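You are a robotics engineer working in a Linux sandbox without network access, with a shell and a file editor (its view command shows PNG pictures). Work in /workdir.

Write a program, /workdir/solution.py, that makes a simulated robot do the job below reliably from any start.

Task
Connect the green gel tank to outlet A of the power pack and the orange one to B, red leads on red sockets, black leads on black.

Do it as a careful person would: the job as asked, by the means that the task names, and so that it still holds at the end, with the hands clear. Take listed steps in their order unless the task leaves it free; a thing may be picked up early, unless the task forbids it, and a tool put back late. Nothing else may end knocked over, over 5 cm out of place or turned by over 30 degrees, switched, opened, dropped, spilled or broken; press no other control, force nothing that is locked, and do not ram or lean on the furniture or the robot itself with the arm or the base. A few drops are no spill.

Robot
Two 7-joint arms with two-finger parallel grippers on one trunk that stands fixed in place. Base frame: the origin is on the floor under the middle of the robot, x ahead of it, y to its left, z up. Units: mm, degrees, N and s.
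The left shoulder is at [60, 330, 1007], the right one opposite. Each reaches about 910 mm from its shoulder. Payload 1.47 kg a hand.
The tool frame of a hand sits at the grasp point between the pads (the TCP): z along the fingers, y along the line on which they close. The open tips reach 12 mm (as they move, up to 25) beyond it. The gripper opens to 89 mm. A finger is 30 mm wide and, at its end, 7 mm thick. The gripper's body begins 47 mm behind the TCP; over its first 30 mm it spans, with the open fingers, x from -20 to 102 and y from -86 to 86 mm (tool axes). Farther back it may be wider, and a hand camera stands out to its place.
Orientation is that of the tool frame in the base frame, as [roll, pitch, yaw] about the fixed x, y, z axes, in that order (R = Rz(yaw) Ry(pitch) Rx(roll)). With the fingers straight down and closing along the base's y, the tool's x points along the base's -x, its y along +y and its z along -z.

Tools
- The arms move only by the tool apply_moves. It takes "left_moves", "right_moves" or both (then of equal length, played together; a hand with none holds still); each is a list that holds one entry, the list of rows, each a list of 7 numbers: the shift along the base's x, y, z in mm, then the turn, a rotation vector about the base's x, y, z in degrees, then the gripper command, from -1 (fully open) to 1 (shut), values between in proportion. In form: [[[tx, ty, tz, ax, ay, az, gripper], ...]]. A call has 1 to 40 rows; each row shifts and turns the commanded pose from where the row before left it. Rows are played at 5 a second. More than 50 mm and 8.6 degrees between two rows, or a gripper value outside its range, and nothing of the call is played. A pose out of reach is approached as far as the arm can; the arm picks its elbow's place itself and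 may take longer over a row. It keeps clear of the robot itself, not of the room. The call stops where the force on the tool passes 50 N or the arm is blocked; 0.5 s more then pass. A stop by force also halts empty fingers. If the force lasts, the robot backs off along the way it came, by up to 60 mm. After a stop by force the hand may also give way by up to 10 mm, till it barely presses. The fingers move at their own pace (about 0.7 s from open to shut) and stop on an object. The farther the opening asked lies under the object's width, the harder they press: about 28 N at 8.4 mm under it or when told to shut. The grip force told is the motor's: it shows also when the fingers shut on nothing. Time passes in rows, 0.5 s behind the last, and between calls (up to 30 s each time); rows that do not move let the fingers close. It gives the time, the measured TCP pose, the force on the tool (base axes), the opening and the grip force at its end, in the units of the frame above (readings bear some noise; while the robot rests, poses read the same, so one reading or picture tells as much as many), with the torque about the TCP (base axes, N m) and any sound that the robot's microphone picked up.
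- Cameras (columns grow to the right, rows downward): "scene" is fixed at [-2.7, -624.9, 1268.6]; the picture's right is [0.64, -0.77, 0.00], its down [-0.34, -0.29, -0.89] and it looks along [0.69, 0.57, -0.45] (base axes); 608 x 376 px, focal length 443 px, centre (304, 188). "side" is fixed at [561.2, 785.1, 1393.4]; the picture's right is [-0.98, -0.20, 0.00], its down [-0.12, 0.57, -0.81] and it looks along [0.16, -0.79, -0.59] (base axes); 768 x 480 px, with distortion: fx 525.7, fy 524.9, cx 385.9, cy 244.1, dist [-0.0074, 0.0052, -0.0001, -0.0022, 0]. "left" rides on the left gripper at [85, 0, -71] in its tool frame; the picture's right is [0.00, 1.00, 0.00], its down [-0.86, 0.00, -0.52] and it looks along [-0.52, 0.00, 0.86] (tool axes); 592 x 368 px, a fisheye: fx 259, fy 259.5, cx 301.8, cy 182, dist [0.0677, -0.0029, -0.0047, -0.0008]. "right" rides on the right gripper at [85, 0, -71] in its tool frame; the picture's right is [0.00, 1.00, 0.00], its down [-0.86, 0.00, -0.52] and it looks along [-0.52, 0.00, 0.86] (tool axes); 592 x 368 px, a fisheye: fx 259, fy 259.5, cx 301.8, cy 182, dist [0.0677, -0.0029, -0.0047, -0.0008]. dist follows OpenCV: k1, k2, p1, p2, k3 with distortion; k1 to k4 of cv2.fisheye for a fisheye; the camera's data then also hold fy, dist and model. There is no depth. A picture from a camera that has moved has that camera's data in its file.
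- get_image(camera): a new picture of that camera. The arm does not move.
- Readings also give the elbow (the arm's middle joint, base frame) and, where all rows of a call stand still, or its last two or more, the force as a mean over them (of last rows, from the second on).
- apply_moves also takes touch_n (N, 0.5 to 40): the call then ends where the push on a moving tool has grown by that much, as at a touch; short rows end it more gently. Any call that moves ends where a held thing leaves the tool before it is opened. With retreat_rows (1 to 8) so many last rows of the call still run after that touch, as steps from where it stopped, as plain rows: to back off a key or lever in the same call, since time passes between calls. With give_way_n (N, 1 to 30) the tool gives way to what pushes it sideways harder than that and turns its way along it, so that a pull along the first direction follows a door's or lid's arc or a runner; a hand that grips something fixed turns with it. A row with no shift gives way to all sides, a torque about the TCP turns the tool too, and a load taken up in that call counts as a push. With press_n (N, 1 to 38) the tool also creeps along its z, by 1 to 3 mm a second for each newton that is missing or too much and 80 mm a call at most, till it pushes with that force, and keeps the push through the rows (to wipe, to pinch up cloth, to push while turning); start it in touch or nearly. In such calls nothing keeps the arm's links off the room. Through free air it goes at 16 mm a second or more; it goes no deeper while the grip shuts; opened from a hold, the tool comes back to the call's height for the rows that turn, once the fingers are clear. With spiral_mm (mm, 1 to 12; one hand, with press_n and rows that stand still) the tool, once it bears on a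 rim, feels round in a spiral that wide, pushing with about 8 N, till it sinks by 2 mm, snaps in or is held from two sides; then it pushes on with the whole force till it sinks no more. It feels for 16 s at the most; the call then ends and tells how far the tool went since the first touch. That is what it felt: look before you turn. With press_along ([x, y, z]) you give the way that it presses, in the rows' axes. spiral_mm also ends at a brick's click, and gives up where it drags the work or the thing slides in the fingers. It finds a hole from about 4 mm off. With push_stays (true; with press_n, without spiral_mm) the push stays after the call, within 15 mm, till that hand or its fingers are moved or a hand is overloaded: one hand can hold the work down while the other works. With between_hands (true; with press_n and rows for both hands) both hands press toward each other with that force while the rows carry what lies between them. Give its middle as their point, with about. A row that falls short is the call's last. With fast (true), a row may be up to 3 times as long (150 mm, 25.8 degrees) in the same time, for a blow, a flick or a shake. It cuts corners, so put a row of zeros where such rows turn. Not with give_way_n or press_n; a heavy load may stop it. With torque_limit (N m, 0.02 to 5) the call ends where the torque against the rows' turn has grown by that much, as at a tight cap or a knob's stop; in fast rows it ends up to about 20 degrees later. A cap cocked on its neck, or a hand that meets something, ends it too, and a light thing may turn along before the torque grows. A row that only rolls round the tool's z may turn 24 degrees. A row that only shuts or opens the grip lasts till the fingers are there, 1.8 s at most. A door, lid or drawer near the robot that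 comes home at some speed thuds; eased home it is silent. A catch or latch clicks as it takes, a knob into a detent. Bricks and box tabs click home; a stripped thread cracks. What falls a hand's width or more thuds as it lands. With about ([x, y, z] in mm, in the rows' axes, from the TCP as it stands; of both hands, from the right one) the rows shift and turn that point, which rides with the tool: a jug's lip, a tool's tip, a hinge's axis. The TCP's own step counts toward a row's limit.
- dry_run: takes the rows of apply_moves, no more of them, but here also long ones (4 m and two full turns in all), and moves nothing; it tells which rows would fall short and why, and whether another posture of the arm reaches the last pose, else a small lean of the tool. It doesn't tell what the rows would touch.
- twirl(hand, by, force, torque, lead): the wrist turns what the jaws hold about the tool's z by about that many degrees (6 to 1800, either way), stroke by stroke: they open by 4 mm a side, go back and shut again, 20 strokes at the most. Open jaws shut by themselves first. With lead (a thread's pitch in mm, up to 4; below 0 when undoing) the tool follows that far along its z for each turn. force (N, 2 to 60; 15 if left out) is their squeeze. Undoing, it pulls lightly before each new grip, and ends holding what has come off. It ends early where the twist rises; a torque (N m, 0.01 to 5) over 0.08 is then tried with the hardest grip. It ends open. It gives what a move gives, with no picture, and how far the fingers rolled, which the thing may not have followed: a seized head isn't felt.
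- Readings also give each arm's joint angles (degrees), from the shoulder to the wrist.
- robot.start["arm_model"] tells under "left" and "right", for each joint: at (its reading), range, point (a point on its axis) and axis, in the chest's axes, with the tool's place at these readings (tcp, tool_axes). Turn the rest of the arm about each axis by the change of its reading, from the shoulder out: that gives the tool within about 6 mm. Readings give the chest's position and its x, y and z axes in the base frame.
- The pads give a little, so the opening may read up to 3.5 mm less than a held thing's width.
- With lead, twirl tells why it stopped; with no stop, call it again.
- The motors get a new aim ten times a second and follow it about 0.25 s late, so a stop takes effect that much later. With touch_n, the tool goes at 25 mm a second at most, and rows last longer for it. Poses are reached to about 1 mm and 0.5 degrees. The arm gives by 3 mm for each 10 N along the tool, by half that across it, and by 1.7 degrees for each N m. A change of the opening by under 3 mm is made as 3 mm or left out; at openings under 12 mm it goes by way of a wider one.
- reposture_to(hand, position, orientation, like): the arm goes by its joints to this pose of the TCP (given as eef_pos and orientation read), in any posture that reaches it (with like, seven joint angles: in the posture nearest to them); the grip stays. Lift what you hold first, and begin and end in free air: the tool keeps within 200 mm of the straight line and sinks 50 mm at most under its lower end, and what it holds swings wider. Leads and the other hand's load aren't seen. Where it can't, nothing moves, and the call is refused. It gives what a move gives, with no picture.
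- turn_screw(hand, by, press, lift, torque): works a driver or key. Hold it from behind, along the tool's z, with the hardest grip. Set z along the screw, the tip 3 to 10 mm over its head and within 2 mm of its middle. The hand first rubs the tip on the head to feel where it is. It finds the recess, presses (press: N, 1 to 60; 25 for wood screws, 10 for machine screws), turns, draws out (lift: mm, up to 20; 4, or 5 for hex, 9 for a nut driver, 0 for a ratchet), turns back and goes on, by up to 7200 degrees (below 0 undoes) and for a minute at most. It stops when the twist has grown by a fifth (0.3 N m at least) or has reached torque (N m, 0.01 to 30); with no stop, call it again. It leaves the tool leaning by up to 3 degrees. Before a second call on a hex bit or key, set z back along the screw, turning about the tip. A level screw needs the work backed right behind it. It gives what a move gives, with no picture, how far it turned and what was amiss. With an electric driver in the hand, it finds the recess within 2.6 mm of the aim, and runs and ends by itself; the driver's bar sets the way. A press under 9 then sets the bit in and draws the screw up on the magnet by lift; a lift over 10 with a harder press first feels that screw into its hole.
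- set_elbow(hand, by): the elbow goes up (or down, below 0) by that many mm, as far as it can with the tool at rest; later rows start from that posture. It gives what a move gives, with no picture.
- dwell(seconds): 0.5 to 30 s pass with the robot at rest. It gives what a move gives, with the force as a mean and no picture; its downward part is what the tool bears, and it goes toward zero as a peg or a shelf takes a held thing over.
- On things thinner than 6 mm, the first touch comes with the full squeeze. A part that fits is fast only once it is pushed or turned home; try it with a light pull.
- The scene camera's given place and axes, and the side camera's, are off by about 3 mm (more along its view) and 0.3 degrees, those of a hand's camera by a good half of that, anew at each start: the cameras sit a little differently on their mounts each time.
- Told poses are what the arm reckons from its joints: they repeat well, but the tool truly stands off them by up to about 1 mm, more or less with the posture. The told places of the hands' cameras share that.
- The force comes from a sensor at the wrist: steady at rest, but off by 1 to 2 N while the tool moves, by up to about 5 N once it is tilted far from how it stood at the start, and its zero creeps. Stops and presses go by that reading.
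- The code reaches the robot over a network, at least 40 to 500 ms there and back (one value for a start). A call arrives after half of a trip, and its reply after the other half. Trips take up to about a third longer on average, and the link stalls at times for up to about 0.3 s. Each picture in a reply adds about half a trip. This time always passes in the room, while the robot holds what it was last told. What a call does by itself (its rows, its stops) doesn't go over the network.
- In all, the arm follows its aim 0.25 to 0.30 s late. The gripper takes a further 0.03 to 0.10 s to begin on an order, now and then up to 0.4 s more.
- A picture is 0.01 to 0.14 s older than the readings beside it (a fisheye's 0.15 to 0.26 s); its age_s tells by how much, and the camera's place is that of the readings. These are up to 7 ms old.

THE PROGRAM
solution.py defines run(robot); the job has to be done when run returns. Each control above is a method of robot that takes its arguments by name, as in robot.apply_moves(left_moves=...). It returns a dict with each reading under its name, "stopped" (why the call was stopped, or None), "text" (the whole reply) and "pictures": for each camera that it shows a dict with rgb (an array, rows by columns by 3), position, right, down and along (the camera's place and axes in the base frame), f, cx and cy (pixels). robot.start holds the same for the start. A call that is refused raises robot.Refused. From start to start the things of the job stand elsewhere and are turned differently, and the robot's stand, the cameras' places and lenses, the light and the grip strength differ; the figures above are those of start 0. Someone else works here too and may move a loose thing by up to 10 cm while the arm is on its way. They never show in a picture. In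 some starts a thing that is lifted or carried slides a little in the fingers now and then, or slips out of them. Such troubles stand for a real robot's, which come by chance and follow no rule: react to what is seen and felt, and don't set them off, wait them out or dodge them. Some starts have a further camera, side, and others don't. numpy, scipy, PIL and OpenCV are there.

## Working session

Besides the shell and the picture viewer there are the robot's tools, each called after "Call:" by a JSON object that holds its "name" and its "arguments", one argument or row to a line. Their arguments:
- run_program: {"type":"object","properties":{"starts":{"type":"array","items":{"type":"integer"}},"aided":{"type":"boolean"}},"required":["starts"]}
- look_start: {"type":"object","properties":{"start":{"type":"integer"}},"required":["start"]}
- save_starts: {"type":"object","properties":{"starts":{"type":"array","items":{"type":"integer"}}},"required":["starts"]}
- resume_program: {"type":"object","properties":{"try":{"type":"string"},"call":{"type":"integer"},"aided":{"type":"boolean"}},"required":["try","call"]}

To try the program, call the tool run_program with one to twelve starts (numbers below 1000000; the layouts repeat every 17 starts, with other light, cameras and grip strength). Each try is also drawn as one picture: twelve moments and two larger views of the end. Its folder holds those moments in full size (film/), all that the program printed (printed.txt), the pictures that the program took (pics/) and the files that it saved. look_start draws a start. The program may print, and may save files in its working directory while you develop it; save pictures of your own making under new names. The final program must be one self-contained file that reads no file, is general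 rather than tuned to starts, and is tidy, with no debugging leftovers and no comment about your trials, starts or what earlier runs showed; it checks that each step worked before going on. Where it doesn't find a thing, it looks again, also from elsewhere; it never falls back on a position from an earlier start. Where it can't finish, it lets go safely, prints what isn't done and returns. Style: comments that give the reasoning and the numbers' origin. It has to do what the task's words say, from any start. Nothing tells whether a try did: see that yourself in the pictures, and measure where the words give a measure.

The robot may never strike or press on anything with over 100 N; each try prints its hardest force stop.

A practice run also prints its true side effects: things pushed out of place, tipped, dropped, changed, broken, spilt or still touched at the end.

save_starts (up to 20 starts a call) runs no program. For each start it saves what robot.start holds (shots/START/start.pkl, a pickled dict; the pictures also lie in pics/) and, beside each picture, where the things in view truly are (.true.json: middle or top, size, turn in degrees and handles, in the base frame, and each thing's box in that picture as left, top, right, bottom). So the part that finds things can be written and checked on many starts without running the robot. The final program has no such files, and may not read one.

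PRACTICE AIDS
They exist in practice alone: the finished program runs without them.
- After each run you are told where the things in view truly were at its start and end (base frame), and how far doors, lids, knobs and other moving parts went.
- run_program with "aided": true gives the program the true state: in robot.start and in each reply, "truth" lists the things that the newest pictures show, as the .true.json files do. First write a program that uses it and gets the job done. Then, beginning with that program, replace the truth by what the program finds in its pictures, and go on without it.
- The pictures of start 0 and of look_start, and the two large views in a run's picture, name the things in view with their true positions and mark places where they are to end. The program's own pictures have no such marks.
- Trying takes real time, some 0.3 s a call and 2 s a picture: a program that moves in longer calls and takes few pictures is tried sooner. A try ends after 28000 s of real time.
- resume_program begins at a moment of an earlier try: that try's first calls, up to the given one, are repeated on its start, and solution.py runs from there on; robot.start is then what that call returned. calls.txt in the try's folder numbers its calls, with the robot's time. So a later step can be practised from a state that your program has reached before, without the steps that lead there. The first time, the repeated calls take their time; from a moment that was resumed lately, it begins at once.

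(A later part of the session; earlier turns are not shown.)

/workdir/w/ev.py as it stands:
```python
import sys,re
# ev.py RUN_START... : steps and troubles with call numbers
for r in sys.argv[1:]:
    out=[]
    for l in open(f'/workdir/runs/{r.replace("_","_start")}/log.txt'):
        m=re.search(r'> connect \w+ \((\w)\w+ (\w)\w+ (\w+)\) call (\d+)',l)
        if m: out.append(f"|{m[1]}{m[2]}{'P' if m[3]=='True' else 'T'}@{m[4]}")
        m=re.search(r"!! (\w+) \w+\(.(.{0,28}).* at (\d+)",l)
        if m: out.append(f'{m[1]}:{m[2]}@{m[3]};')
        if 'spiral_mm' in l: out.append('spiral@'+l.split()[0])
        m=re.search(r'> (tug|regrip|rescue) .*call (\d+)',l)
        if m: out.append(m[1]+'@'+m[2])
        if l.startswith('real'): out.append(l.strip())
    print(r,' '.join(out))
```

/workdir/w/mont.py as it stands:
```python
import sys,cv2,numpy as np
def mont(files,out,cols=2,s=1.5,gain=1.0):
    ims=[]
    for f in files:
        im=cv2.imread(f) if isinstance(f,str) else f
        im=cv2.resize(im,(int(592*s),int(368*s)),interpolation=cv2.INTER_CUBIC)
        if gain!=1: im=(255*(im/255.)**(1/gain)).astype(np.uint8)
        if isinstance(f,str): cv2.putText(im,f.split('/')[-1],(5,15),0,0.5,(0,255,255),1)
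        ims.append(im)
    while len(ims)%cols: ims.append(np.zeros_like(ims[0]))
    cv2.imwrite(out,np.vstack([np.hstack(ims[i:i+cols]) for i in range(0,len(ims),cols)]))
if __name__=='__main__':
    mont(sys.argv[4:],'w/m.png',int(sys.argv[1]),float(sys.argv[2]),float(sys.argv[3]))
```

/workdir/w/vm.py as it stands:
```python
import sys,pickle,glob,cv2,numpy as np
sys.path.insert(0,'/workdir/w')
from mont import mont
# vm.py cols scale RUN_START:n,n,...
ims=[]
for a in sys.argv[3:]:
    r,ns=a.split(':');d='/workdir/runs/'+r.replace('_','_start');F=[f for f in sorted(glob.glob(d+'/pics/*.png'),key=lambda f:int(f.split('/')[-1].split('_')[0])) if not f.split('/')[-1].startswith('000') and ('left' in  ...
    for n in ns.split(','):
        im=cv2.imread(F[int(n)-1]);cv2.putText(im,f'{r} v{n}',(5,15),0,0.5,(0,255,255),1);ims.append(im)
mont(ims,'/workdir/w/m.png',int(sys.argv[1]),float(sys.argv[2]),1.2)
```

Call:
{"name": "run_program", "arguments": {
  "starts": [20,21,22,23,24,25,26,28,29,31,32,33],
  "aided": true
}}

```text
start 20: the program ran to its end; ended at 869 s after 383 calls; force stops 2, the hardest at 58 N; side effects: none; picture: runs/013_start20/film.png
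truly, at the start (base frame, mm): red lead middle [803.0, 343.0, 742.0]; red banana plug middle [650.0, 323.0, 746.0], turned -91.0 degrees; red banana plug middle [651.0, 368.0, 746.0], turned -91.0 degrees; black lead middle [761.0, 421.0, 742.0]; black banana plug middle [606.0, 417.0, 746.0], turned -97.0 degrees; black banana plug middle [611.0, 462.0, 746.0], turned -97.0 degrees; black lead middle [796.0, -281.0, 742.0]; black banana plug middle [643.0, -257.0, 746.0], turned -91.0 degrees; black banana plug middle [642.0, -301.0, 746.0], turned -91.0 degrees; red lead middle [742.0, -363.0, 742.0]; red banana plug middle [588.0, -349.0, 746.0], turned -87.0 degrees; red banana plug middle [591.0, -394.0, 746.0], turned -87.0 degrees; electrophoresis tank middle [652.0, -147.0, 780.0], turned -179.0 degrees
truly, at the end (base frame, mm): red lead middle [585.0, 198.0, 810.0]; red banana plug middle [604.0, 211.0, 834.0], turned -141.0 degrees; red banana plug middle [633.0, 65.0, 780.0], turned 91.0 degrees; black lead middle [645.0, 157.0, 817.0]; black banana plug middle [633.0, 107.0, 780.0], turned -89.0 degrees; black banana plug middle [754.0, 219.0, 834.0], turned -145.0 degrees; black lead middle [643.0, -113.0, 812.0]; black banana plug middle [727.0, -145.0, 834.0], turned -34.0 degrees; black banana plug middle [632.0, 13.0, 780.0], turned -89.0 degrees; red lead middle [567.0, -145.0, 802.0]; red banana plug middle [634.0, -29.0, 780.0], turned 90.0 degrees; red banana plug middle [577.0, -148.0, 835.0], turned -34.0 degrees; electrophoresis tank middle [652.0, -147.0, 780.0], turned -179.0 degrees; electrophoresis tank middle [679.0, 215.0, 780.0], turned -177.0 degrees; gel power pack middle [721.0, 40.0, 787.0], turned -90.0 degrees
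truly, parts that move: tip box lid turns from 0 (shut) to 110 (open) degrees: -0 at the start, -0 to -0 on the way, -0 at the end; tip box lid turns from 0 (shut) to 110 (open) degrees: -0 at the start, -0 to -0 on the way, -0 at the end; tip box lid turns from 0 (shut) to 110 (open) degrees: -0 at the start, -0 to -0 on the way, -0 at the end
black socket of the orange tank: the right arm was stopped: stopped in row 15 (right hand): the force on the tool passed its limit at 58 N (the readings are from after the stop); the commanded pose is now the measured one
black socket of outlet B: the right arm was stopped: stopped in row 15 (right hand): the force on the tool passed its limit at 56 N (the readings are from after the stop); the commanded pose is now the measured one
All eight plugs are in.

start 21: the program ran to its end; ended at 893 s after 415 calls; force stops 2, the hardest at 86 N; side effects: none; picture: runs/013_start21/film.png
truly, at the start (base frame, mm): red lead middle [704.0, 297.0, 742.0]; red banana plug middle [551.0, 274.0, 746.0], turned -90.0 degrees; red banana plug middle [551.0, 319.0, 746.0], turned -90.0 degrees; black lead middle [791.0, 406.0, 742.0]; black banana plug middle [645.0, 355.0, 746.0], turned -79.0 degrees; black banana plug middle [637.0, 399.0, 746.0], turned -79.0 degrees; black lead middle [814.0, -291.0, 742.0]; black banana plug middle [663.0, -325.0, 746.0], turned -69.0 degrees; black banana plug middle [679.0, -367.0, 746.0], turned -69.0 degrees; red lead middle [726.0, -394.0, 742.0]; red banana plug middle [570.0, -388.0, 746.0], turned -60.0 degrees; red banana plug middle [592.0, -427.0, 746.0], turned -60.0 degrees; electrophoresis tank middle [657.0, 166.0, 780.0], turned 178.0 degrees; electrophoresis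 tank middle [662.0, -198.0, 780.0], turned -175.0 degrees; gel power pack middle [731.0, -18.0, 787.0], turned -89.0 degrees
truly, at the end (base frame, mm): red lead middle [589.0, 141.0, 820.0]; red banana plug middle [582.0, 168.0, 834.0], turned -142.0 degrees; red banana plug middle [642.0, 6.0, 780.0], turned 92.0 degrees; black lead middle [633.0, 157.0, 824.0]; black banana plug middle [640.0, 48.0, 780.0], turned 91.0 degrees; black banana plug middle [732.0, 164.0, 834.0], turned -145.0 degrees; black lead middle [659.0, -149.0, 807.0]; black banana plug middle [737.0, -192.0, 834.0], turned -41.0 degrees; black banana plug middle [644.0, -46.0, 780.0], turned 91.0 degrees; red lead middle [579.0, -208.0, 790.0]; red banana plug middle [644.0, -88.0, 780.0], turned 91.0 degrees; red banana plug middle [588.0, -205.0, 834.0], turned -36.0 degrees; electrophoresis tank middle [657.0, 166.0, 780.0], turned 178.0 degrees; electrophoresis tank middle [662.0, -198.0, 780.0], turned -175.0 degrees; gel power pack middle [731.0, -18.0, 787.0], turned -89.0 degrees
truly, parts that move: tip box lid turns from 0 (shut) to 110 (open) degrees: -0 at the start, -0 to -0 on the way, -0 at the end; tip box lid turns from 0 (shut) to 110 (open) degrees: -0 at the start, -0 to -0 on the way, -0 at the end; tip box lid turns from 0 (shut) to 110 (open) degrees: -0 at the start, -0 to -0 on the way, -0 at the end; tip box lid turns from 0 (shut) to 110 (open) degrees: -0 at the start, -0 to -0 on the way, -0 at the end; tip box lid turns from 0 (shut) to 110 (open) degrees: -0 at the start, -0 to -0 on the way, -0 at the end
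black socket of the orange tank: the right arm was stopped: stopped in row 15 (right hand): the force on the tool passed its limit at 86 N (the readings are from after the stop); the commanded pose is now the measured one
black socket of outlet B: the right arm was stopped: stopped in row 15 (right hand): the force on the tool passed its limit at 76 N (the readings are from after the stop); the commanded pose is now the measured one
black socket of outlet B: the plug sits badly in the fingers
All eight plugs are in.

start 22: the program ran to its end; ended at 1081 s after 486 calls; force stops 0; side effects: none; picture: runs/013_start22/film.png
truly, at the start (base frame, mm): red lead middle [709.0, 306.0, 742.0]; red banana plug middle [567.0, 258.0, 746.0], turned -70.0 degrees; red banana plug middle [552.0, 300.0, 746.0], turned -70.0 degrees; black lead middle [793.0, 403.0, 742.0]; black banana plug middle [651.0, 341.0, 746.0], turned -75.0 degrees; black banana plug middle [639.0, 385.0, 746.0], turned -75.0 degrees; black lead middle [815.0, -323.0, 742.0]; black banana plug middle [661.0, -329.0, 746.0], turned -79.0 degrees; black banana plug middle [669.0, -373.0, 746.0], turned -79.0 degrees; red lead middle [727.0, -418.0, 742.0]; red banana plug middle [572.0, -412.0, 746.0], turned -84.0 degrees; red banana plug middle [577.0, -457.0, 746.0], turned -84.0 degrees; electrophoresis tank middle [667.0, 163.0, 780.0], turned 179.0 degrees; electrophoresis tank middle [665.0, -205.0, 780.0], turned 180.0 degrees; gel power pack middle [725.0, -16.0, 787.0], turned -94.0 degrees
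truly, at the end (base frame, mm): red lead middle [576.0, 144.0, 812.0]; red banana plug middle [592.0, 164.0, 835.0], turned -131.0 degrees; red banana plug middle [638.0, 16.0, 780.0], turned 86.0 degrees; black lead middle [646.0, 169.0, 814.0]; black banana plug middle [640.0, 58.0, 780.0], turned 87.0 degrees; black banana plug middle [742.0, 162.0, 834.0], turned -153.0 degrees; black lead middle [636.0, -180.0, 814.0]; black banana plug middle [740.0, -205.0, 834.0], turned -35.0 degrees; black banana plug middle [634.0, -36.0, 780.0], turned -94.0 degrees; red lead middle [581.0, -195.0, 804.0]; red banana plug middle [632.0, -78.0, 780.0], turned 87.0 degrees; red banana plug middle [590.0, -205.0, 834.0], turned -33.0 degrees; electrophoresis tank middle [665.0, -205.0, 780.0], turned 180.0 degrees; electrophoresis tank middle [667.0, 163.0, 780.0], turned 179.0 degrees; gel power pack middle [724.0, -16.0, 787.0], turned -94.0 degrees
truly, parts that move: tip box lid turns from 0 (shut) to 110 (open) degrees: -0 at the start, -0 to -0 on the way, -0 at the end; tip box lid turns from 0 (shut) to 110 (open) degrees: -0 at the start, -0 to -0 on the way, -0 at the end; tip box lid turns from 0 (shut) to 110 (open) degrees: -0 at the start, -0 to -0 on the way, -0 at the end
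black socket of outlet B: the plug did not snap in
All eight plugs are in.

start 23: the program ran to its end; ended at 885 s after 401 calls; force stops 2, the hardest at 56 N; side effects: none; picture: runs/013_start23/film.png
truly, at the start (base frame, mm): red lead middle [703.0, 311.0, 742.0]; red banana plug middle [554.0, 269.0, 746.0], turned -82.0 degrees; red banana plug middle [548.0, 313.0, 746.0], turned -82.0 degrees; black lead middle [788.0, 391.0, 742.0]; black banana plug middle [634.0, 399.0, 746.0], turned -101.0 degrees; black banana plug middle [642.0, 443.0, 746.0], turned -101.0 degrees; black lead middle [797.0, -291.0, 744.0]; black banana plug middle [642.0, -279.0, 746.0], turned -87.0 degrees; black banana plug middle [647.0, -325.0, 746.0], turned -82.0 degrees; red lead middle [796.0, -349.0, 742.0]; red banana plug middle [644.0, -385.0, 746.0], turned -82.0 degrees; red banana plug middle [665.0, -423.0, 746.0], turned -70.0 degrees; electrophoresis tank middle [671.0, 156.0, 780.0], turned 175.0 degrees
truly, at the end (base frame, mm): red lead middle [599.0, 133.0, 820.0]; red banana plug middle [597.0, 162.0, 834.0], turned -140.0 degrees; red banana plug middle [642.0, -3.0, 780.0], turned 94.0 degrees; black lead middle [642.0, 145.0, 820.0]; black banana plug middle [640.0, 38.0, 780.0], turned 93.0 degrees; black banana plug middle [746.0, 150.0, 834.0], turned -144.0 degrees; black lead middle [661.0, -167.0, 813.0]; black banana plug middle [740.0, -195.0, 834.0], turned -65.0 degrees; black banana plug middle [645.0, -55.0, 780.0], turned 92.0 degrees; red lead middle [591.0, -211.0, 790.0]; red banana plug middle [647.0, -97.0, 780.0], turned 93.0 degrees; red banana plug middle [590.0, -198.0, 834.0], turned -36.0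 degrees; electrophoresis tank middle [671.0, 156.0, 780.0], turned 175.0 degrees; electrophoresis tank middle [665.0, -196.0, 780.0], turned -179.0 degrees; gel power pack middle [731.0, -24.0, 787.0], turned -87.0 degrees
truly, parts that move: tip box lid turns from 0 (shut) to 110 (open) degrees: -0 at the start, -0 to -0 on the way, -0 at the end
black socket of the orange tank: the right arm was stopped: stopped in row 15 (right hand): the force on the tool passed its limit at 56 N (the readings are from after the stop); the commanded pose is now the measured one
black socket of outlet B: the right arm was stopped: stopped in row 15 (right hand): the force on the tool passed its limit at 50 N (the readings are from after the stop); the commanded pose is now the measured one
All eight plugs are in.

start 24: the program ran to its end; ended at 934 s after 393 calls; force stops 2, the hardest at 76 N; side effects: none; picture: runs/013_start24/film.png
truly, at the start (base frame, mm): red lead middle [716.0, 362.0, 742.0]; red banana plug middle [561.0, 368.0, 746.0], turned -100.0 degrees; red banana plug middle [569.0, 412.0, 746.0], turned -100.0 degrees; black lead middle [752.0, 507.0, 742.0]; black banana plug middle [600.0, 475.0, 746.0], turned -86.0 degrees; black banana plug middle [598.0, 520.0, 746.0], turned -86.0 degrees; black lead middle [714.0, -197.0, 742.0]; black banana plug middle [560.0, -198.0, 746.0], turned -81.0 degrees; black banana plug middle [566.0, -242.0, 746.0], turned -81.0 degrees; red lead middle [794.0, -348.0, 742.0]; red banana plug middle [641.0, -325.0, 746.0], turned -91.0 degrees; red banana plug middle [640.0, -370.0, 746.0], turned -91.0 degrees; electrophoresis tank middle [662.0, -108.0, 780.0], turned -177.0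 degrees; gel power pack middle [728.0, 71.0, 787.0], turned -91.0 degrees; electrophoresis tank middle [646.0, 256.0, 780.0], turned 179.0 degrees
truly, at the end (base frame, mm): red lead middle [582.0, 231.0, 817.0]; red banana plug middle [572.0, 257.0, 834.0], turned -135.0 degrees; red banana plug middle [641.0, 99.0, 780.0], turned 89.0 degrees; black lead middle [624.0, 247.0, 824.0]; black banana plug middle [641.0, 141.0, 780.0], turned 89.0 degrees; black banana plug middle [721.0, 255.0, 834.0], turned -145.0 degrees; black lead middle [646.0, -88.0, 816.0]; black banana plug middle [736.0, -104.0, 834.0], turned -55.0 degrees; black banana plug middle [639.0, 47.0, 780.0], turned -91.0 degrees; red lead middle [582.0, -113.0, 797.0]; red banana plug middle [638.0, 5.0, 780.0], turned 89.0 degrees; red banana plug middle [587.0, -112.0, 834.0], turned -19.0 degrees; electrophoresis tank middle [646.0, 256.0, 780.0], turned 179.0 degrees; electrophoresis tank middle [662.0, -108.0, 780.0], turned -177.0 degrees; gel power pack middle [728.0, 71.0, 787.0], turned -91.0 degrees
truly, parts that move: tip box lid turns from 0 (shut) to 110 (open) degrees: -0 at the start, -0 to -0 on the way, -0 at the end; tip box lid turns from 0 (shut) to 110 (open) degrees: -0 at the start, -0 to -0 on the way, -0 at the end; tip box lid turns from 0 (shut) to 110 (open) degrees: -0 at the start, -0 to -0 on the way, -0 at the end
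black socket of the orange tank: the right arm was stopped: stopped in row 14 (right hand): the force on the tool passed its limit at 50 N (the readings are from after the stop); the commanded pose is now the measured one
black socket of outlet B: the right arm was stopped: stopped in row 15 (right hand): the force on the tool passed its limit at 76 N (the readings are from after the stop); the commanded pose is now the measured one
All eight plugs are in.

start 25: the program ran to its end; ended at 991 s after 454 calls; force stops 4, the hardest at 72 N; side effects: none; picture: runs/013_start25/film.png
truly, at the start (base frame, mm): red lead middle [719.0, 261.0, 742.0]; red banana plug middle [565.0, 272.0, 746.0], turned -102.0 degrees; red banana plug middle [575.0, 316.0, 746.0], turned -102.0 degrees; black lead middle [754.0, 325.0, 742.0]; black banana plug middle [606.0, 367.0, 746.0], turned -114.0 degrees; black banana plug middle [624.0, 408.0, 746.0], turned -114.0 degrees; black lead middle [766.0, -288.0, 743.0]; black banana plug middle [613.0, -307.0, 746.0], turned -74.0 degrees; black banana plug middle [625.0, -351.0, 746.0], turned -74.0 degrees; red lead middle [719.0, -368.0, 742.0]; red banana plug middle [569.0, -405.0, 746.0], turned -68.0 degrees; red banana plug middle [586.0, -447.0, 746.0], turned -68.0 degrees; electrophoresis tank middle [643.0, 170.0, 781.0], turned -175.0 degrees; electrophoresis tank middle [659.0, -206.0, 781.0], turned 175.0 degrees; gel power pack middle [725.0, -20.0, 787.0], turned -90.0 degrees
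truly, at the end (base frame, mm): red lead middle [533.0, 102.0, 787.0]; red banana plug middle [636.0, 6.0, 780.0], turned -90.0 degrees; red banana plug middle [549.0, 164.0, 834.0], turned -166.0 degrees; black lead middle [599.0, 184.0, 816.0]; black banana plug middle [635.0, 48.0, 780.0], turned 90.0 degrees; black banana plug middle [684.0, 230.0, 834.0], turned -146.0 degrees; black lead middle [726.0, -338.0, 751.0]; black banana plug middle [620.0, -323.0, 754.0], turned -142.0 degrees; black banana plug middle [599.0, -378.0, 746.0], turned 126.0 degrees; red lead middle [685.0, -275.0, 799.0]; red banana plug middle [584.0, -413.0, 746.0], turned -82.0 degrees; red banana plug middle [570.0, -200.0, 835.0], turned -36.0 degrees; electrophoresis tank middle [617.0, 197.0, 780.0], turned -154.0 degrees; electrophoresis tank middle [641.0, -225.0, 780.0], turned 161.0 degrees; gel power pack middle [725.0, -20.0, 787.0], turned -90.0 degrees
truly, parts that move: tip box lid turns from 0 (shut) to 110 (open) degrees: -0 at the start, -0 to -0 on the way, -0 at the end; tip box lid turns from 0 (shut) to 110 (open) degrees: -0 at the start, -0 to -0 on the way, -0 at the end; tip box lid turns from 0 (shut) to 110 (open) degrees: -0 at the start, -0 to -0 on the way, -0 at the end; tip box lid turns from 0 (shut) to 110 (open) degrees: -0 at the start, -0 to -0 on the way, -0 at the end; tip box lid turns from 0 (shut) to 110 (open) degrees: -0 at the start, -0 to -0 on the way, -0 at the end
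red socket of the green tank: the socket was not found
black socket of the orange tank: the right arm was stopped: stopped in row 15 (right hand): the force on the tool passed its limit at 50 N (the readings are from after the stop); the commanded pose is now the measured one
black socket of the orange tank: the socket was not found
black socket of the orange tank: the plug is not where it was seen
black socket of the orange tank: the right arm was stopped: stopped in row 15 (right hand): the force on the tool passed its limit at 72 N (the readings are from after the stop); the commanded pose is now the measured one
black socket of the orange tank: the right arm was stopped: stopped in row 15 (right hand): the force on the tool passed its limit at 56 N (the readings are from after the stop); the commanded pose is now the measured one
black socket of the orange tank: the plug sits badly in the fingers
red socket of outlet B: the fingers shut on no plug
red socket of outlet B: the fingers shut on no plug
red socket of outlet B: the fingers shut on no plug
red socket of outlet B: the fingers shut on no plug
red socket of outlet B: the fingers did not come down beside the plug
red socket of outlet B: the plug sits badly in the fingers
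Not done: black socket of the orange tank; black socket of outlet B; red socket of outlet B.

start 26: the program ran to its end; ended at 1742 s after 699 calls; force stops 2, the hardest at 70 N; side effects: none; picture: runs/013_start26/film.png
truly, at the start (base frame, mm): red lead middle [748.0, 257.0, 742.0]; red banana plug middle [594.0, 266.0, 746.0], turned -102.0 degrees; red banana plug middle [603.0, 310.0, 746.0], turned -102.0 degrees; black lead middle [726.0, 357.0, 742.0]; black banana plug middle [571.0, 350.0, 746.0], turned -96.0 degrees; black banana plug middle [575.0, 395.0, 746.0], turned -96.0 degrees; black lead middle [803.0, -301.0, 742.0]; black banana plug middle [649.0, -305.0, 746.0], turned -80.0 degrees; black banana plug middle [656.0, -349.0, 746.0], turned -80.0 degrees; red lead middle [710.0, -396.0, 742.0]; red banana plug middle [556.0, -362.0, 746.0], turned -86.0 degrees; red banana plug middle [560.0, -407.0, 746.0], turned -86.0 degrees; electrophoresis tank middle [682.0, -211.0, 780.0], turned 177.0 degrees; gel power pack middle [730.0, -32.0, 787.0], turned -93.0 degrees
truly, at the end (base frame, mm): red lead middle [634.0, 125.0, 823.0]; red banana plug middle [591.0, 152.0, 834.0], turned -143.0 degrees; red banana plug middle [643.0, -2.0, 780.0], turned 88.0 degrees; black lead middle [644.0, 114.0, 824.0]; black banana plug middle [644.0, 40.0, 780.0], turned 88.0 degrees; black banana plug middle [740.0, 165.0, 834.0], turned -147.0 degrees; black lead middle [667.0, -174.0, 808.0]; black banana plug middle [757.0, -215.0, 834.0], turned -51.0 degrees; black banana plug middle [639.0, -54.0, 780.0], turned 86.0 degrees; red lead middle [597.0, -218.0, 788.0]; red banana plug middle [607.0, -206.0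, 835.0], turned -36.0 degrees; red banana plug middle [638.0, -96.0, 780.0], turned 86.0 degrees; electrophoresis tank middle [666.0, 158.0, 780.0], turned -175.0 degrees; electrophoresis tank middle [682.0, -210.0, 780.0], turned 177.0 degrees; gel power pack middle [730.0, -32.0, 787.0], turned -93.0 degrees
truly, parts that move: tip box lid turns from 0 (shut) to 110 (open) degrees: -0 at the start, -0 to -0 on the way, -0 at the end; tip box lid turns from 0 (shut) to 110 (open) degrees: -0 at the start, -0 to -0 on the way, -0 at the end; tip box lid turns from 0 (shut) to 110 (open) degrees: -0 at the start, -0 to -0 on the way, -0 at the end; tip box lid turns from 0 (shut) to 110 (open) degrees: -0 at the start, -0 to -0 on the way, -0 at the end; tip box lid turns from 0 (shut) to 110 (open) degrees: -0 at the start, -0 to -0 on the way, -0 at the end
red socket of outlet A: the socket was not found
red socket of outlet A: the socket was not found
red socket of outlet A: the socket was not found
black socket of outlet A: the socket was not found
black socket of outlet A: the socket was not found
black socket of outlet A: the fingers shut on no plug
black socket of outlet A: the socket was not found
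black socket of the orange tank: the right arm was stopped: stopped in row 16 (right hand): the force on the tool passed its limit at 70 N (the readings are from after the stop); the commanded pose is now the measured one
black socket of outlet B: the right arm was stopped: stopped in row 16 (right hand): the force on the tool passed its limit at 63 N (the readings are from after the stop); the commanded pose is now the measured one
All eight plugs are in.

start 28: the program ran to its end; ended at 1401 s after 582 calls; force stops 1, the hardest at 67 N; side effects: none; picture: runs/013_start28/film.png
truly, at the start (base frame, mm): red lead middle [805.0, 341.0, 743.0]; red banana plug middle [668.0, 271.0, 746.0], turned -69.0 degrees; red banana plug middle [652.0, 314.0, 746.0], turned -74.0 degrees; black lead middle [798.0, 404.0, 742.0]; black banana plug middle [646.0, 376.0, 746.0], turned -82.0 degrees; black banana plug middle [645.0, 421.0, 746.0], turned -89.0 degrees; black lead middle [812.0, -270.0, 742.0]; black banana plug middle [667.0, -323.0, 746.0], turned -62.0 degrees; black banana plug middle [688.0, -363.0, 746.0], turned -62.0 degrees; red lead middle [755.0, -431.0, 742.0]; red banana plug middle [606.0, -388.0, 746.0], turned -98.0 degrees; red banana plug middle [600.0, -432.0, 746.0], turned -98.0 degrees; electrophoresis tank middle [654.0, -207.0, 780.0], turned 174.0 degrees
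truly, at the end (base frame, mm): red lead middle [606.0, 143.0, 817.0]; red banana plug middle [607.0, 165.0, 834.0], turned -127.0 degrees; red banana plug middle [631.0, 7.0, 780.0], turned 87.0 degrees; black lead middle [650.0, 156.0, 820.0]; black banana plug middle [633.0, 49.0, 780.0], turned 87.0 degrees; black banana plug middle [757.0, 153.0, 834.0], turned -145.0 degrees; black lead middle [626.0, -182.0, 816.0]; black banana plug middle [729.0, -215.0, 834.0], turned -39.0 degrees; black banana plug middle [628.0, -45.0, 780.0], turned -92.0 degrees; red lead middle [575.0, -208.0, 792.0]; red banana plug middle [625.0, -86.0, 780.0], turned 86.0 degrees; red banana plug middle [580.0, -198.0, 834.0], turned -34.0 degrees; electrophoresis tank middle [654.0, -206.0, 780.0], turned 173.0 degrees; electrophoresis tank middle [682.0, 159.0, 780.0], turned 175.0 degrees; gel power pack middle [717.0, -24.0, 787.0], turned -93.0 degrees
truly, parts that move: tip box lid turns from 0 (shut) to 110 (open) degrees: -0 at the start, -0 to -0 on the way, -0 at the end; tip box lid turns from 0 (shut) to 110 (open) degrees: -0 at the start, -0 to -0 on the way, -0 at the end; tip box lid turns from 0 (shut) to 110 (open) degrees: -0 at the start, -0 to -0 on the way, -0 at the end
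black socket of outlet B: the right arm was stopped: stopped in row 15 (right hand): the force on the tool passed its limit at 67 N (the readings are from after the stop); the commanded pose is now the measured one
black socket of outlet B: the plug did not snap in
black socket of outlet B: the plug did not snap in
All eight plugs are in.

start 29: the program ran to its end; ended at 2114 s after 820 calls; force stops 2, the hardest at 85 N; side effects: none; picture: runs/013_start29/film.png
truly, at the start (base frame, mm): red lead middle [814.0, 358.0, 742.0]; red banana plug middle [687.0, 270.0, 746.0], turned -64.0 degrees; red banana plug middle [667.0, 310.0, 746.0], turned -64.0 degrees; black lead middle [705.0, 264.0, 742.0]; black banana plug middle [551.0, 249.0, 746.0], turned -93.0 degrees; black banana plug middle [554.0, 294.0, 746.0], turned -93.0 degrees; black lead middle [759.0, -318.0, 742.0]; black banana plug middle [605.0, -308.0, 746.0], turned -86.0 degrees; black banana plug middle [608.0, -353.0, 746.0], turned -86.0 degrees; red lead middle [799.0, -446.0, 742.0]; red banana plug middle [646.0, -417.0, 746.0], turned -92.0 degrees; red banana plug middle [645.0, -462.0, 746.0], turned -92.0 degrees; electrophoresis tank middle [687.0, -201.0, 780.0], turned 174.0 degrees; gel power pack middle [724.0, -19.0, 787.0], turned -84.0 degrees; electrophoresis tank middle [665.0, 165.0, 780.0], turned 180.0 degrees
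truly, at the end (base frame, mm): red lead middle [592.0, 109.0, 800.0]; red banana plug middle [634.0, -2.0, 780.0], turned -84.0 degrees; red banana plug middle [590.0, 165.0, 834.0], turned 102.0 degrees; black lead middle [651.0, 151.0, 815.0]; black banana plug middle [629.0, 40.0, 780.0], turned 97.0 degrees; black banana plug middle [740.0, 165.0, 834.0], turned -158.0 degrees; black lead middle [727.0, -269.0, 811.0]; black banana plug middle [761.0, -209.0, 834.0], turned -41.0 degrees; black banana plug middle [705.0, -218.0, 807.0], turned 71.0 degrees; red lead middle [653.0, -248.0, 820.0]; red banana plug middle [717.0, -319.0, 746.0], turned -140.0 degrees; red banana plug middle [612.0, -194.0, 835.0], turned -33.0 degrees; electrophoresis tank middle [665.0, 165.0, 780.0], turned 180.0 degrees; electrophoresis tank middle [687.0, -201.0, 780.0], turned 174.0 degrees; gel power pack middle [724.0, -19.0, 787.0], turned -84.0 degrees
truly, parts that move: tip box lid turns from 0 (shut) to 110 (open) degrees: -0 at the start, -0 to -0 on the way, -0 at the end; tip box lid turns from 0 (shut) to 110 (open) degrees: -0 at the start, -0 to -0 on the way, -0 at the end; tip box lid turns from 0 (shut) to 110 (open) degrees: -0 at the start, -0 to -0 on the way, -0 at the end
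black socket of the green tank: the pin is not seen between the fingers
red socket of outlet A: the plug is not where it was seen
red socket of outlet A: a pose is out of reach
red socket of outlet A: the plug is not where it was seen
red socket of outlet A: the plug is not where it was seen
black socket of the orange tank: the right arm was stopped: stopped in row 16 (right hand): the force on the tool passed its limit at 65 N (the readings are from after the stop); the commanded pose is now the measured one
black socket of outlet B: the right arm was stopped: stopped in row 16 (right hand): the force on the tool passed its limit at 85 N (the readings are from after the stop); the commanded pose is now the measured one
black socket of outlet B: the socket was not found
black socket of outlet B: the socket was not found
black socket of outlet B: the socket was not found
black socket of outlet B: the socket was not found
black socket of outlet B: the socket was not found
red socket of outlet B: the lead stays caught
red socket of outlet B: the socket was not found
red socket of outlet B: the socket was not found
red socket of outlet B: the socket was not found
red socket of outlet B: the plug sits badly in the fingers
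red socket of outlet B: the fingers did not come down beside the plug
Not done: black socket of outlet B; red socket of outlet B.

start 31: the program ran to its end; ended at 1111 s after 458 calls; force stops 2, the hardest at 86 N; side effects: none; picture: runs/013_start31/film.png
truly, at the start (base frame, mm): red lead middle [769.0, 236.0, 742.0]; red banana plug middle [616.0, 261.0, 746.0], turned -108.0 degrees; red banana plug middle [630.0, 304.0, 746.0], turned -108.0 degrees; black lead middle [757.0, 469.0, 742.0]; black banana plug middle [629.0, 382.0, 746.0], turned -64.0 degrees; black banana plug middle [609.0, 422.0, 746.0], turned -64.0 degrees; black lead middle [803.0, -320.0, 745.0]; black banana plug middle [643.0, -310.0, 746.0], turned -96.0 degrees; black banana plug middle [660.0, -346.0, 746.0], turned -86.0 degrees; red lead middle [767.0, -363.0, 743.0]; red banana plug middle [622.0, -409.0, 746.0], turned -75.0 degrees; red banana plug middle [636.0, -449.0, 746.0], turned -65.0 degrees; electrophoresis tank middle [659.0, 161.0, 781.0], turned -178.0 degrees
truly, at the end (base frame, mm): red lead middle [530.0, 117.0, 784.0]; red banana plug middle [572.0, 162.0, 834.0], turned -175.0 degrees; red banana plug middle [637.0, 14.0, 780.0], turned 89.0 degrees; black lead middle [622.0, 183.0, 813.0]; black banana plug middle [638.0, 56.0, 780.0], turned 89.0 degrees; black banana plug middle [716.0, 203.0, 834.0], turned -146.0 degrees; black lead middle [686.0, -159.0, 807.0]; black banana plug middle [760.0, -185.0, 834.0], turned -15.0 degrees; black banana plug middle [636.0, -38.0, 780.0], turned -91.0 degrees; red lead middle [616.0, -181.0, 817.0]; red banana plug middle [636.0, -80.0, 780.0], turned 89.0 degrees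; red banana plug middle [611.0, -200.0, 835.0], turned -12.0 degrees; electrophoresis tank middle [644.0, 183.0, 780.0], turned -164.0 degrees; electrophoresis tank middle [686.0, -192.0, 780.0], turned -174.0 degrees; gel power pack middle [725.0, -13.0, 787.0], turned -91.0 degrees
truly, parts that move: tip box lid turns from 0 (shut) to 110 (open) degrees: -0 at the start, -0 to -0 on the way, -0 at the end; tip box lid turns from 0 (shut) to 110 (open) degrees: -0 at the start, -0 to -0 on the way, -0 at the end; tip box lid turns from 0 (shut) to 110 (open) degrees: -0 at the start, -0 to -0 on the way, -0 at the end; tip box lid turns from 0 (shut) to 110 (open) degrees: -0 at the start, -0 to -0 on the way, -0 at the end; tip box lid turns from 0 (shut) to 110 (open) degrees: -0 at the start, -0 to -0 on the way, -0 at the end
red socket of the green tank: the socket was not found
red socket of the green tank: the plug sits badly in the fingers
red socket of the green tank: the fingers did not come down beside the plug
red socket of outlet A: the plug is not where it was seen
black socket of the orange tank: the right arm was stopped: stopped in row 16 (right hand): the force on the tool passed its limit at 86 N (the readings are from after the stop); the commanded pose is now the measured one
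black socket of outlet B: the right arm was stopped: stopped in row 16 (right hand): the force on the tool passed its limit at 70 N (the readings are from after the stop); the commanded pose is now the measured one
All eight plugs are in.

start 32: the program ran to its end; ended at 909 s after 414 calls; force stops 8, the hardest at 79 N; side effects: none; picture: runs/013_start32/film.png
truly, at the start (base frame, mm): red lead middle [795.0, 270.0, 742.0]; red banana plug middle [640.0, 264.0, 746.0], turned -96.0 degrees; red banana plug middle [645.0, 309.0, 746.0], turned -96.0 degrees; black lead middle [732.0, 367.0, 742.0]; black banana plug middle [577.0, 378.0, 746.0], turned -103.0 degrees; black banana plug middle [587.0, 422.0, 746.0], turned -103.0 degrees; black lead middle [705.0, -266.0, 742.0]; black banana plug middle [556.0, -308.0, 746.0], turned -66.0 degrees; black banana plug middle [574.0, -349.0, 746.0], turned -66.0 degrees; red lead middle [801.0, -358.0, 742.0]; red banana plug middle [652.0, -397.0, 746.0], turned -67.0 degrees; red banana plug middle [669.0, -439.0, 746.0], turned -67.0 degrees; electrophoresis tank middle [650.0, 148.0, 780.0], turned -179.0 degrees; foam box middle [595.0, -811.0, 892.0], turned -176.0 degrees; chilled aluminium block middle [595.0, -811.0, 880.0], turned -176.0 degrees; gel power pack middle [720.0, -25.0, 787.0], turned -89.0 degrees
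truly, at the end (base frame, mm): red lead middle [604.0, 116.0, 820.0]; red banana plug middle [575.0, 147.0, 834.0], turned -147.0 degrees; red banana plug middle [632.0, 0.0, 780.0], turned 92.0 degrees; black lead middle [637.0, 138.0, 830.0]; black banana plug middle [631.0, 42.0, 780.0], turned -89.0 degrees; black banana plug middle [725.0, 149.0, 834.0], turned -161.0 degrees; black lead middle [789.0, -251.0, 778.0]; black banana plug middle [869.0, -294.0, 746.0], turned 149.0 degrees; black banana plug middle [762.0, -185.0, 835.0], turned -29.0 degrees; red lead middle [557.0, -210.0, 794.0]; red banana plug middle [632.0, -94.0, 780.0], turned 90.0 degrees; red banana plug middle [614.0, -210.0, 834.0], turned -30.0 degrees; electrophoresis tank middle [650.0, 148.0, 780.0], turned -179.0 degrees; electrophoresis tank middle [688.0, -198.0, 781.0], turned -170.0 degrees; gel power pack middle [720.0, -25.0, 787.0], turned -89.0 degrees
truly, parts that move: tip box lid turns from 0 (shut) to 110 (open) degrees: -0 at the start, -0 to -0 on the way, -0 at the end
black socket of the orange tank: the right arm was stopped: stopped in row 15 (right hand): the force on the tool passed its limit at 58 N (the readings are from after the stop); the commanded pose is now the measured one
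black socket of the orange tank: the right arm was stopped: stopped in row 15 (right hand): the force on the tool passed its limit at 63 N (the readings are from after the stop); the commanded pose is now the measured one
black socket of the orange tank: the socket was not found
black socket of outlet B: the right arm was stopped: stopped in row 15 (right hand): the force on the tool passed its limit at 65 N (the readings are from after the stop); the commanded pose is now the measured one
black socket of outlet B: the right arm was stopped: stopped in row 15 (right hand): the force on the tool passed its limit at 50 N (the readings are from after the stop); the commanded pose is now the measured one
black socket of outlet B: the right arm was stopped: stopped in row 16 (right hand): the force on the tool passed its limit at 61 N (the readings are from after the stop); the commanded pose is now the measured one
black socket of outlet B: the right arm was stopped: stopped in row 15 (right hand): the force on the tool passed its limit at 64 N (the readings are from after the stop); the commanded pose is now the measured one
black socket of outlet B: the right arm was stopped: stopped in row 15 (right hand): the force on the tool passed its limit at 50 N (the readings are from after the stop); the commanded pose is now the measured one
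black socket of outlet B: the right arm was stopped: stopped in row 16 (right hand): the force on the tool passed its limit at 79 N (the readings are from after the stop); the commanded pose is now the measured one
Not done: black socket of outlet B.

start 33: the program ran to its end; ended at 868 s after 409 calls; force stops 3, the hardest at 65 N; side effects: none; picture: runs/013_start33/film.png
truly, at the start (base frame, mm): red lead middle [749.0, 405.0, 742.0]; red banana plug middle [625.0, 311.0, 746.0], turned -63.0 degrees; red banana plug middle [604.0, 352.0, 746.0], turned -63.0 degrees; black lead middle [804.0, 400.0, 744.0]; black banana plug middle [651.0, 463.0, 746.0], turned -120.0 degrees; black banana plug middle [699.0, 498.0, 746.0], turned -114.0 degrees; black lead middle [779.0, -225.0, 742.0]; black banana plug middle [627.0, -253.0, 746.0], turned -71.0 degrees; black banana plug middle [642.0, -296.0, 746.0], turned -71.0 degrees; red lead middle [743.0, -402.0, 742.0]; red banana plug middle [592.0, -365.0, 746.0], turned -95.0 degrees; red banana plug middle [588.0, -410.0, 746.0], turned -95.0 degrees; electrophoresis tank middle [664.0, -156.0, 781.0], turned -179.0 degrees
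truly, at the end (base frame, mm): red lead middle [590.0, 203.0, 787.0]; red banana plug middle [605.0, 203.0, 834.0], turned -134.0 degrees; red banana plug middle [627.0, 57.0, 780.0], turned 84.0 degrees; black lead middle [651.0, 149.0, 817.0]; black banana plug middle [631.0, 99.0, 780.0], turned -96.0 degrees; black banana plug middle [754.0, 203.0, 834.0], turned -122.0 degrees; black lead middle [744.0, -268.0, 754.0]; black banana plug middle [618.0, -314.0, 749.0], turned -94.0 degrees; black banana plug middle [599.0, -300.0, 746.0], turned -82.0 degrees; red lead middle [504.0, -140.0, 787.0]; red banana plug middle [615.0, -36.0, 780.0], turned -99.0 degrees; red banana plug middle [580.0, -161.0, 834.0], turned -34.0 degrees; electrophoresis tank middle [654.0, -174.0, 780.0], turned 170.0 degrees; electrophoresis tank middle [679.0, 203.0, 780.0], turned 180.0 degrees; gel power pack middle [711.0, 21.0, 787.0], turned -97.0 degrees
truly, parts that move: tip box lid turns from 0 (shut) to 110 (open) degrees: -0 at the start, -0 to -0 on the way, -0 at the end; tip box lid turns from 0 (shut) to 110 (open) degrees: -0 at the start, -0 to -0 on the way, -0 at the end; tip box lid turns from 0 (shut) to 110 (open) degrees: -0 at the start, -0 to -0 on the way, -0 at the end
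black socket of the orange tank: the right arm was stopped: stopped in row 15 (right hand): the force on the tool passed its limit at 57 N (the readings are from after the stop); the commanded pose is now the measured one
black socket of the orange tank: the right arm was stopped: stopped in row 15 (right hand): the force on the tool passed its limit at 64 N (the readings are from after the stop); the commanded pose is now the measured one
black socket of the orange tank: the socket was not found
black socket of the orange tank: the plug sits badly in the fingers
black socket of the orange tank: the fingers did not come down beside the plug
black socket of the orange tank: the right arm was stopped: stopped in row 15 (right hand): the force on the tool passed its limit at 65 N (the readings are from after the stop); the commanded pose is now the measured one
Not done: black socket of the orange tank; black socket of outlet B.
```

```bash
cd /workdir; cp -r src w/src_013; python3 w/ev.py 013_20 013_21 013_25; grep -n -B12 "passed its limit" runs/013_start20/log.txt | cut -c1-220 | head -50
```

```text
013_20 |grT@21 |grP@56 |gbT@111 |gbP@149 |obT@200 close_look:the right arm was stopped: s@202; |obP@240 close_look:the right arm was stopped: s@242; |orT@296 |orP@332 real 1498.36
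013_21 |grT@22 spiral@m46 |grP@60 |gbT@117 spiral@m141 |gbP@155 |obT@207 close_look:the right arm was stopped: s@209; |obP@249 close_look:the right arm was stopped: s@251; pick_up:the plug sits badly in the f@265; |orT@326 |orP@361 real 1594.93
013_25 |grT@22 approach:the socket was not found')@50; spiral@m86 |grP@100 |gbT@151 |gbP@194 |obT@246 close_look:the right arm was stopped: s@248; approach:the socket was not found')@279; close_look:the plug is not where it was@291; close_look:the right arm was stopped: s@296; close_look:the right arm was stopped: s@301; pick_up:the plug sits badly in the f@315; |orT@324 |orP@360 grasp:the fingers shut on no plug'@372; grasp:the fingers shut on no plug'@387; grasp:the fingers shut on no plug'@402; grasp:the fingers shut on no plug'@417; grasp:the fingers did not come dow@428; pick_up:the plug sits badly in the f@445; real 1685.20
414-  = find_plugs v31 [ 664.4 -280.2 746.6] (260 330) -> (([ 644.4 -300.  746.6] -1.38 black 1.14 0.00 0) ([ 644.4 -255.3 746.6] -2.00 black 1.13 0.00 0) ([ 590.4 -347.7 746.6] 3.29 red 1.07 0.00 0) ([ 592.4 -392.4 746.
415- < lead_order (black red)
416- > connect right (orange black False) call 200
417-  > pick_up right black call 200
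418-   > spot_plug right black call 200
419-    v32 right (b [ 643 -257 746] -91 90) (b [ 642 -301 746] -91 90) (r [ 588 -349 746] -87 90) (r [ 591 -394 746] -87 90)
420-    = find_tank v32 orange [ 651. -146.2 802.6] (230 180) -> (0.73 ([ 651.1 -146.  802.6] -178.26))
421-    = find_pack v32 [720.  40.9 834.6] (190 200) -> (0.49 ([720.  40.5 834.6] 0.48))
422-    = barest_lane right v32 black -> 160
423-    = find_plugs v32 [ 664.4 -280.2 746.6] (260 330) -> (([ 644.4 -300.  746.6] -1.38 black 1.14 0.00 0) ([ 644.4 -255.3 746.6] -1.98 black 1.13 0.00 0) ([ 590.3 -347.7 746.6] 3.25 red 1.07 0.00 0) ([ 592.3 -392.4 74
424-   < spot_plug ([ 732.4 -595.7 746.6] 94.43 black 0.68 0.00 0)
425-   > close_look right ([ 732.4 -595.7 746.6] 94.43 black 0.68 0.00 0) call 201
426:    m202 r t461 16 [ 685. -559.9 890.3] F [-4.5 3.2 2.5] w 22.0 J [ -28  44  11  68  -5  68 -101] stopped in row 15 (right hand): the force on the tool passed its limit at 58 N (the readings are from after the stop);
427:    !! close_look Trouble('the right arm was stopped: stopped in row 15 (right hand): the force on the tool passed its limit at 58 N (the readings are from after the stop); the commanded pose is now the measured one'
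--
492-   m239 r t531 20 [ 547.1 -278.9 1030.1] F [-0.3 0.5 0.2] w 21.5 J [-140  14 149 126 -14  47  17]  
493-   = unwind right [ 545.1 -279. 1030.6] (0 20 0) -> None
494- > connect right (orange black True) call 240
495-  > pick_up right black call 240
496-   > spot_plug right black call 240
497-    v38 right (b [ 727 -145 834] -32 0) (b [ 644 -313 746] 127 90) (r [ 588 -349 746] -87 90) (r [ 591 -394 746] -87 90)
498-    = find_tank v38 orange [ 651.3 -146.1 802.6] (230 180) -> (0.71 ([ 651.6 -145.8 802.6] -178.26))
499-    = find_pack v38 [720.1 41. 834.6] (190 200) -> (0.48 ([719.6 41.3 834.6] 0.23))
500-    = barest_lane right v38 black -> 160
501-    = find_plugs v38 [ 665.1 -278.8 746.6] (260 330) -> (([ 592.1 -392.4 746.6] 3.43 red 1.07 0.00 0) ([ 645.7 -310.  746.6] 36.79 black 1.07 0.00 0) ([ 590.1 -347.6 746.6] 2.93 red 1.04 0.00 0) ([ 734. -594.5 746.6]
502-   < spot_plug ([ 734. -594.5 746.6] 95.74 black 0.68 0.00 0)
503-   > close_look right ([ 734. -594.5 746.6] 95.74 black 0.68 0.00 0) call 241
504:    m242 r t542 16 [ 690.7 -563.7 888.8] F [-4.6 3.2 2.6] w 21.5 J [ -16  44  -7  68  8  67 -111] stopped in row 15 (right hand): the force on the tool passed its limit at 56 N (the readings are from after the stop);
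505:    !! close_look Trouble('the right arm was stopped: stopped in row 15 (right hand): the force on the tool passed its limit at 56 N (the readings are from after the stop); the commanded pose is now the measured one'
```

```bash
cd /workdir && python3 w/vm.py 2 1.3 013_20:32,38 && cp w/m.png w/m1.png; python3 - <<'E'
import cv2,numpy as np
a=cv2.imread('/workdir/w/m1.png'); b=cv2.imread('/workdir/start0/pics/000_side.png'); c=cv2.imread('/workdir/start0/pics/000_scene.png')
W=a.shape[1]; row=np.zeros((480,W,3),np.uint8); row[:,:768]=b; row[:376,768:768+608]=c
cv2.imwrite('/workdir/w/m.png',np.vstack([a,row]))
E
```

```text
(no output)
```

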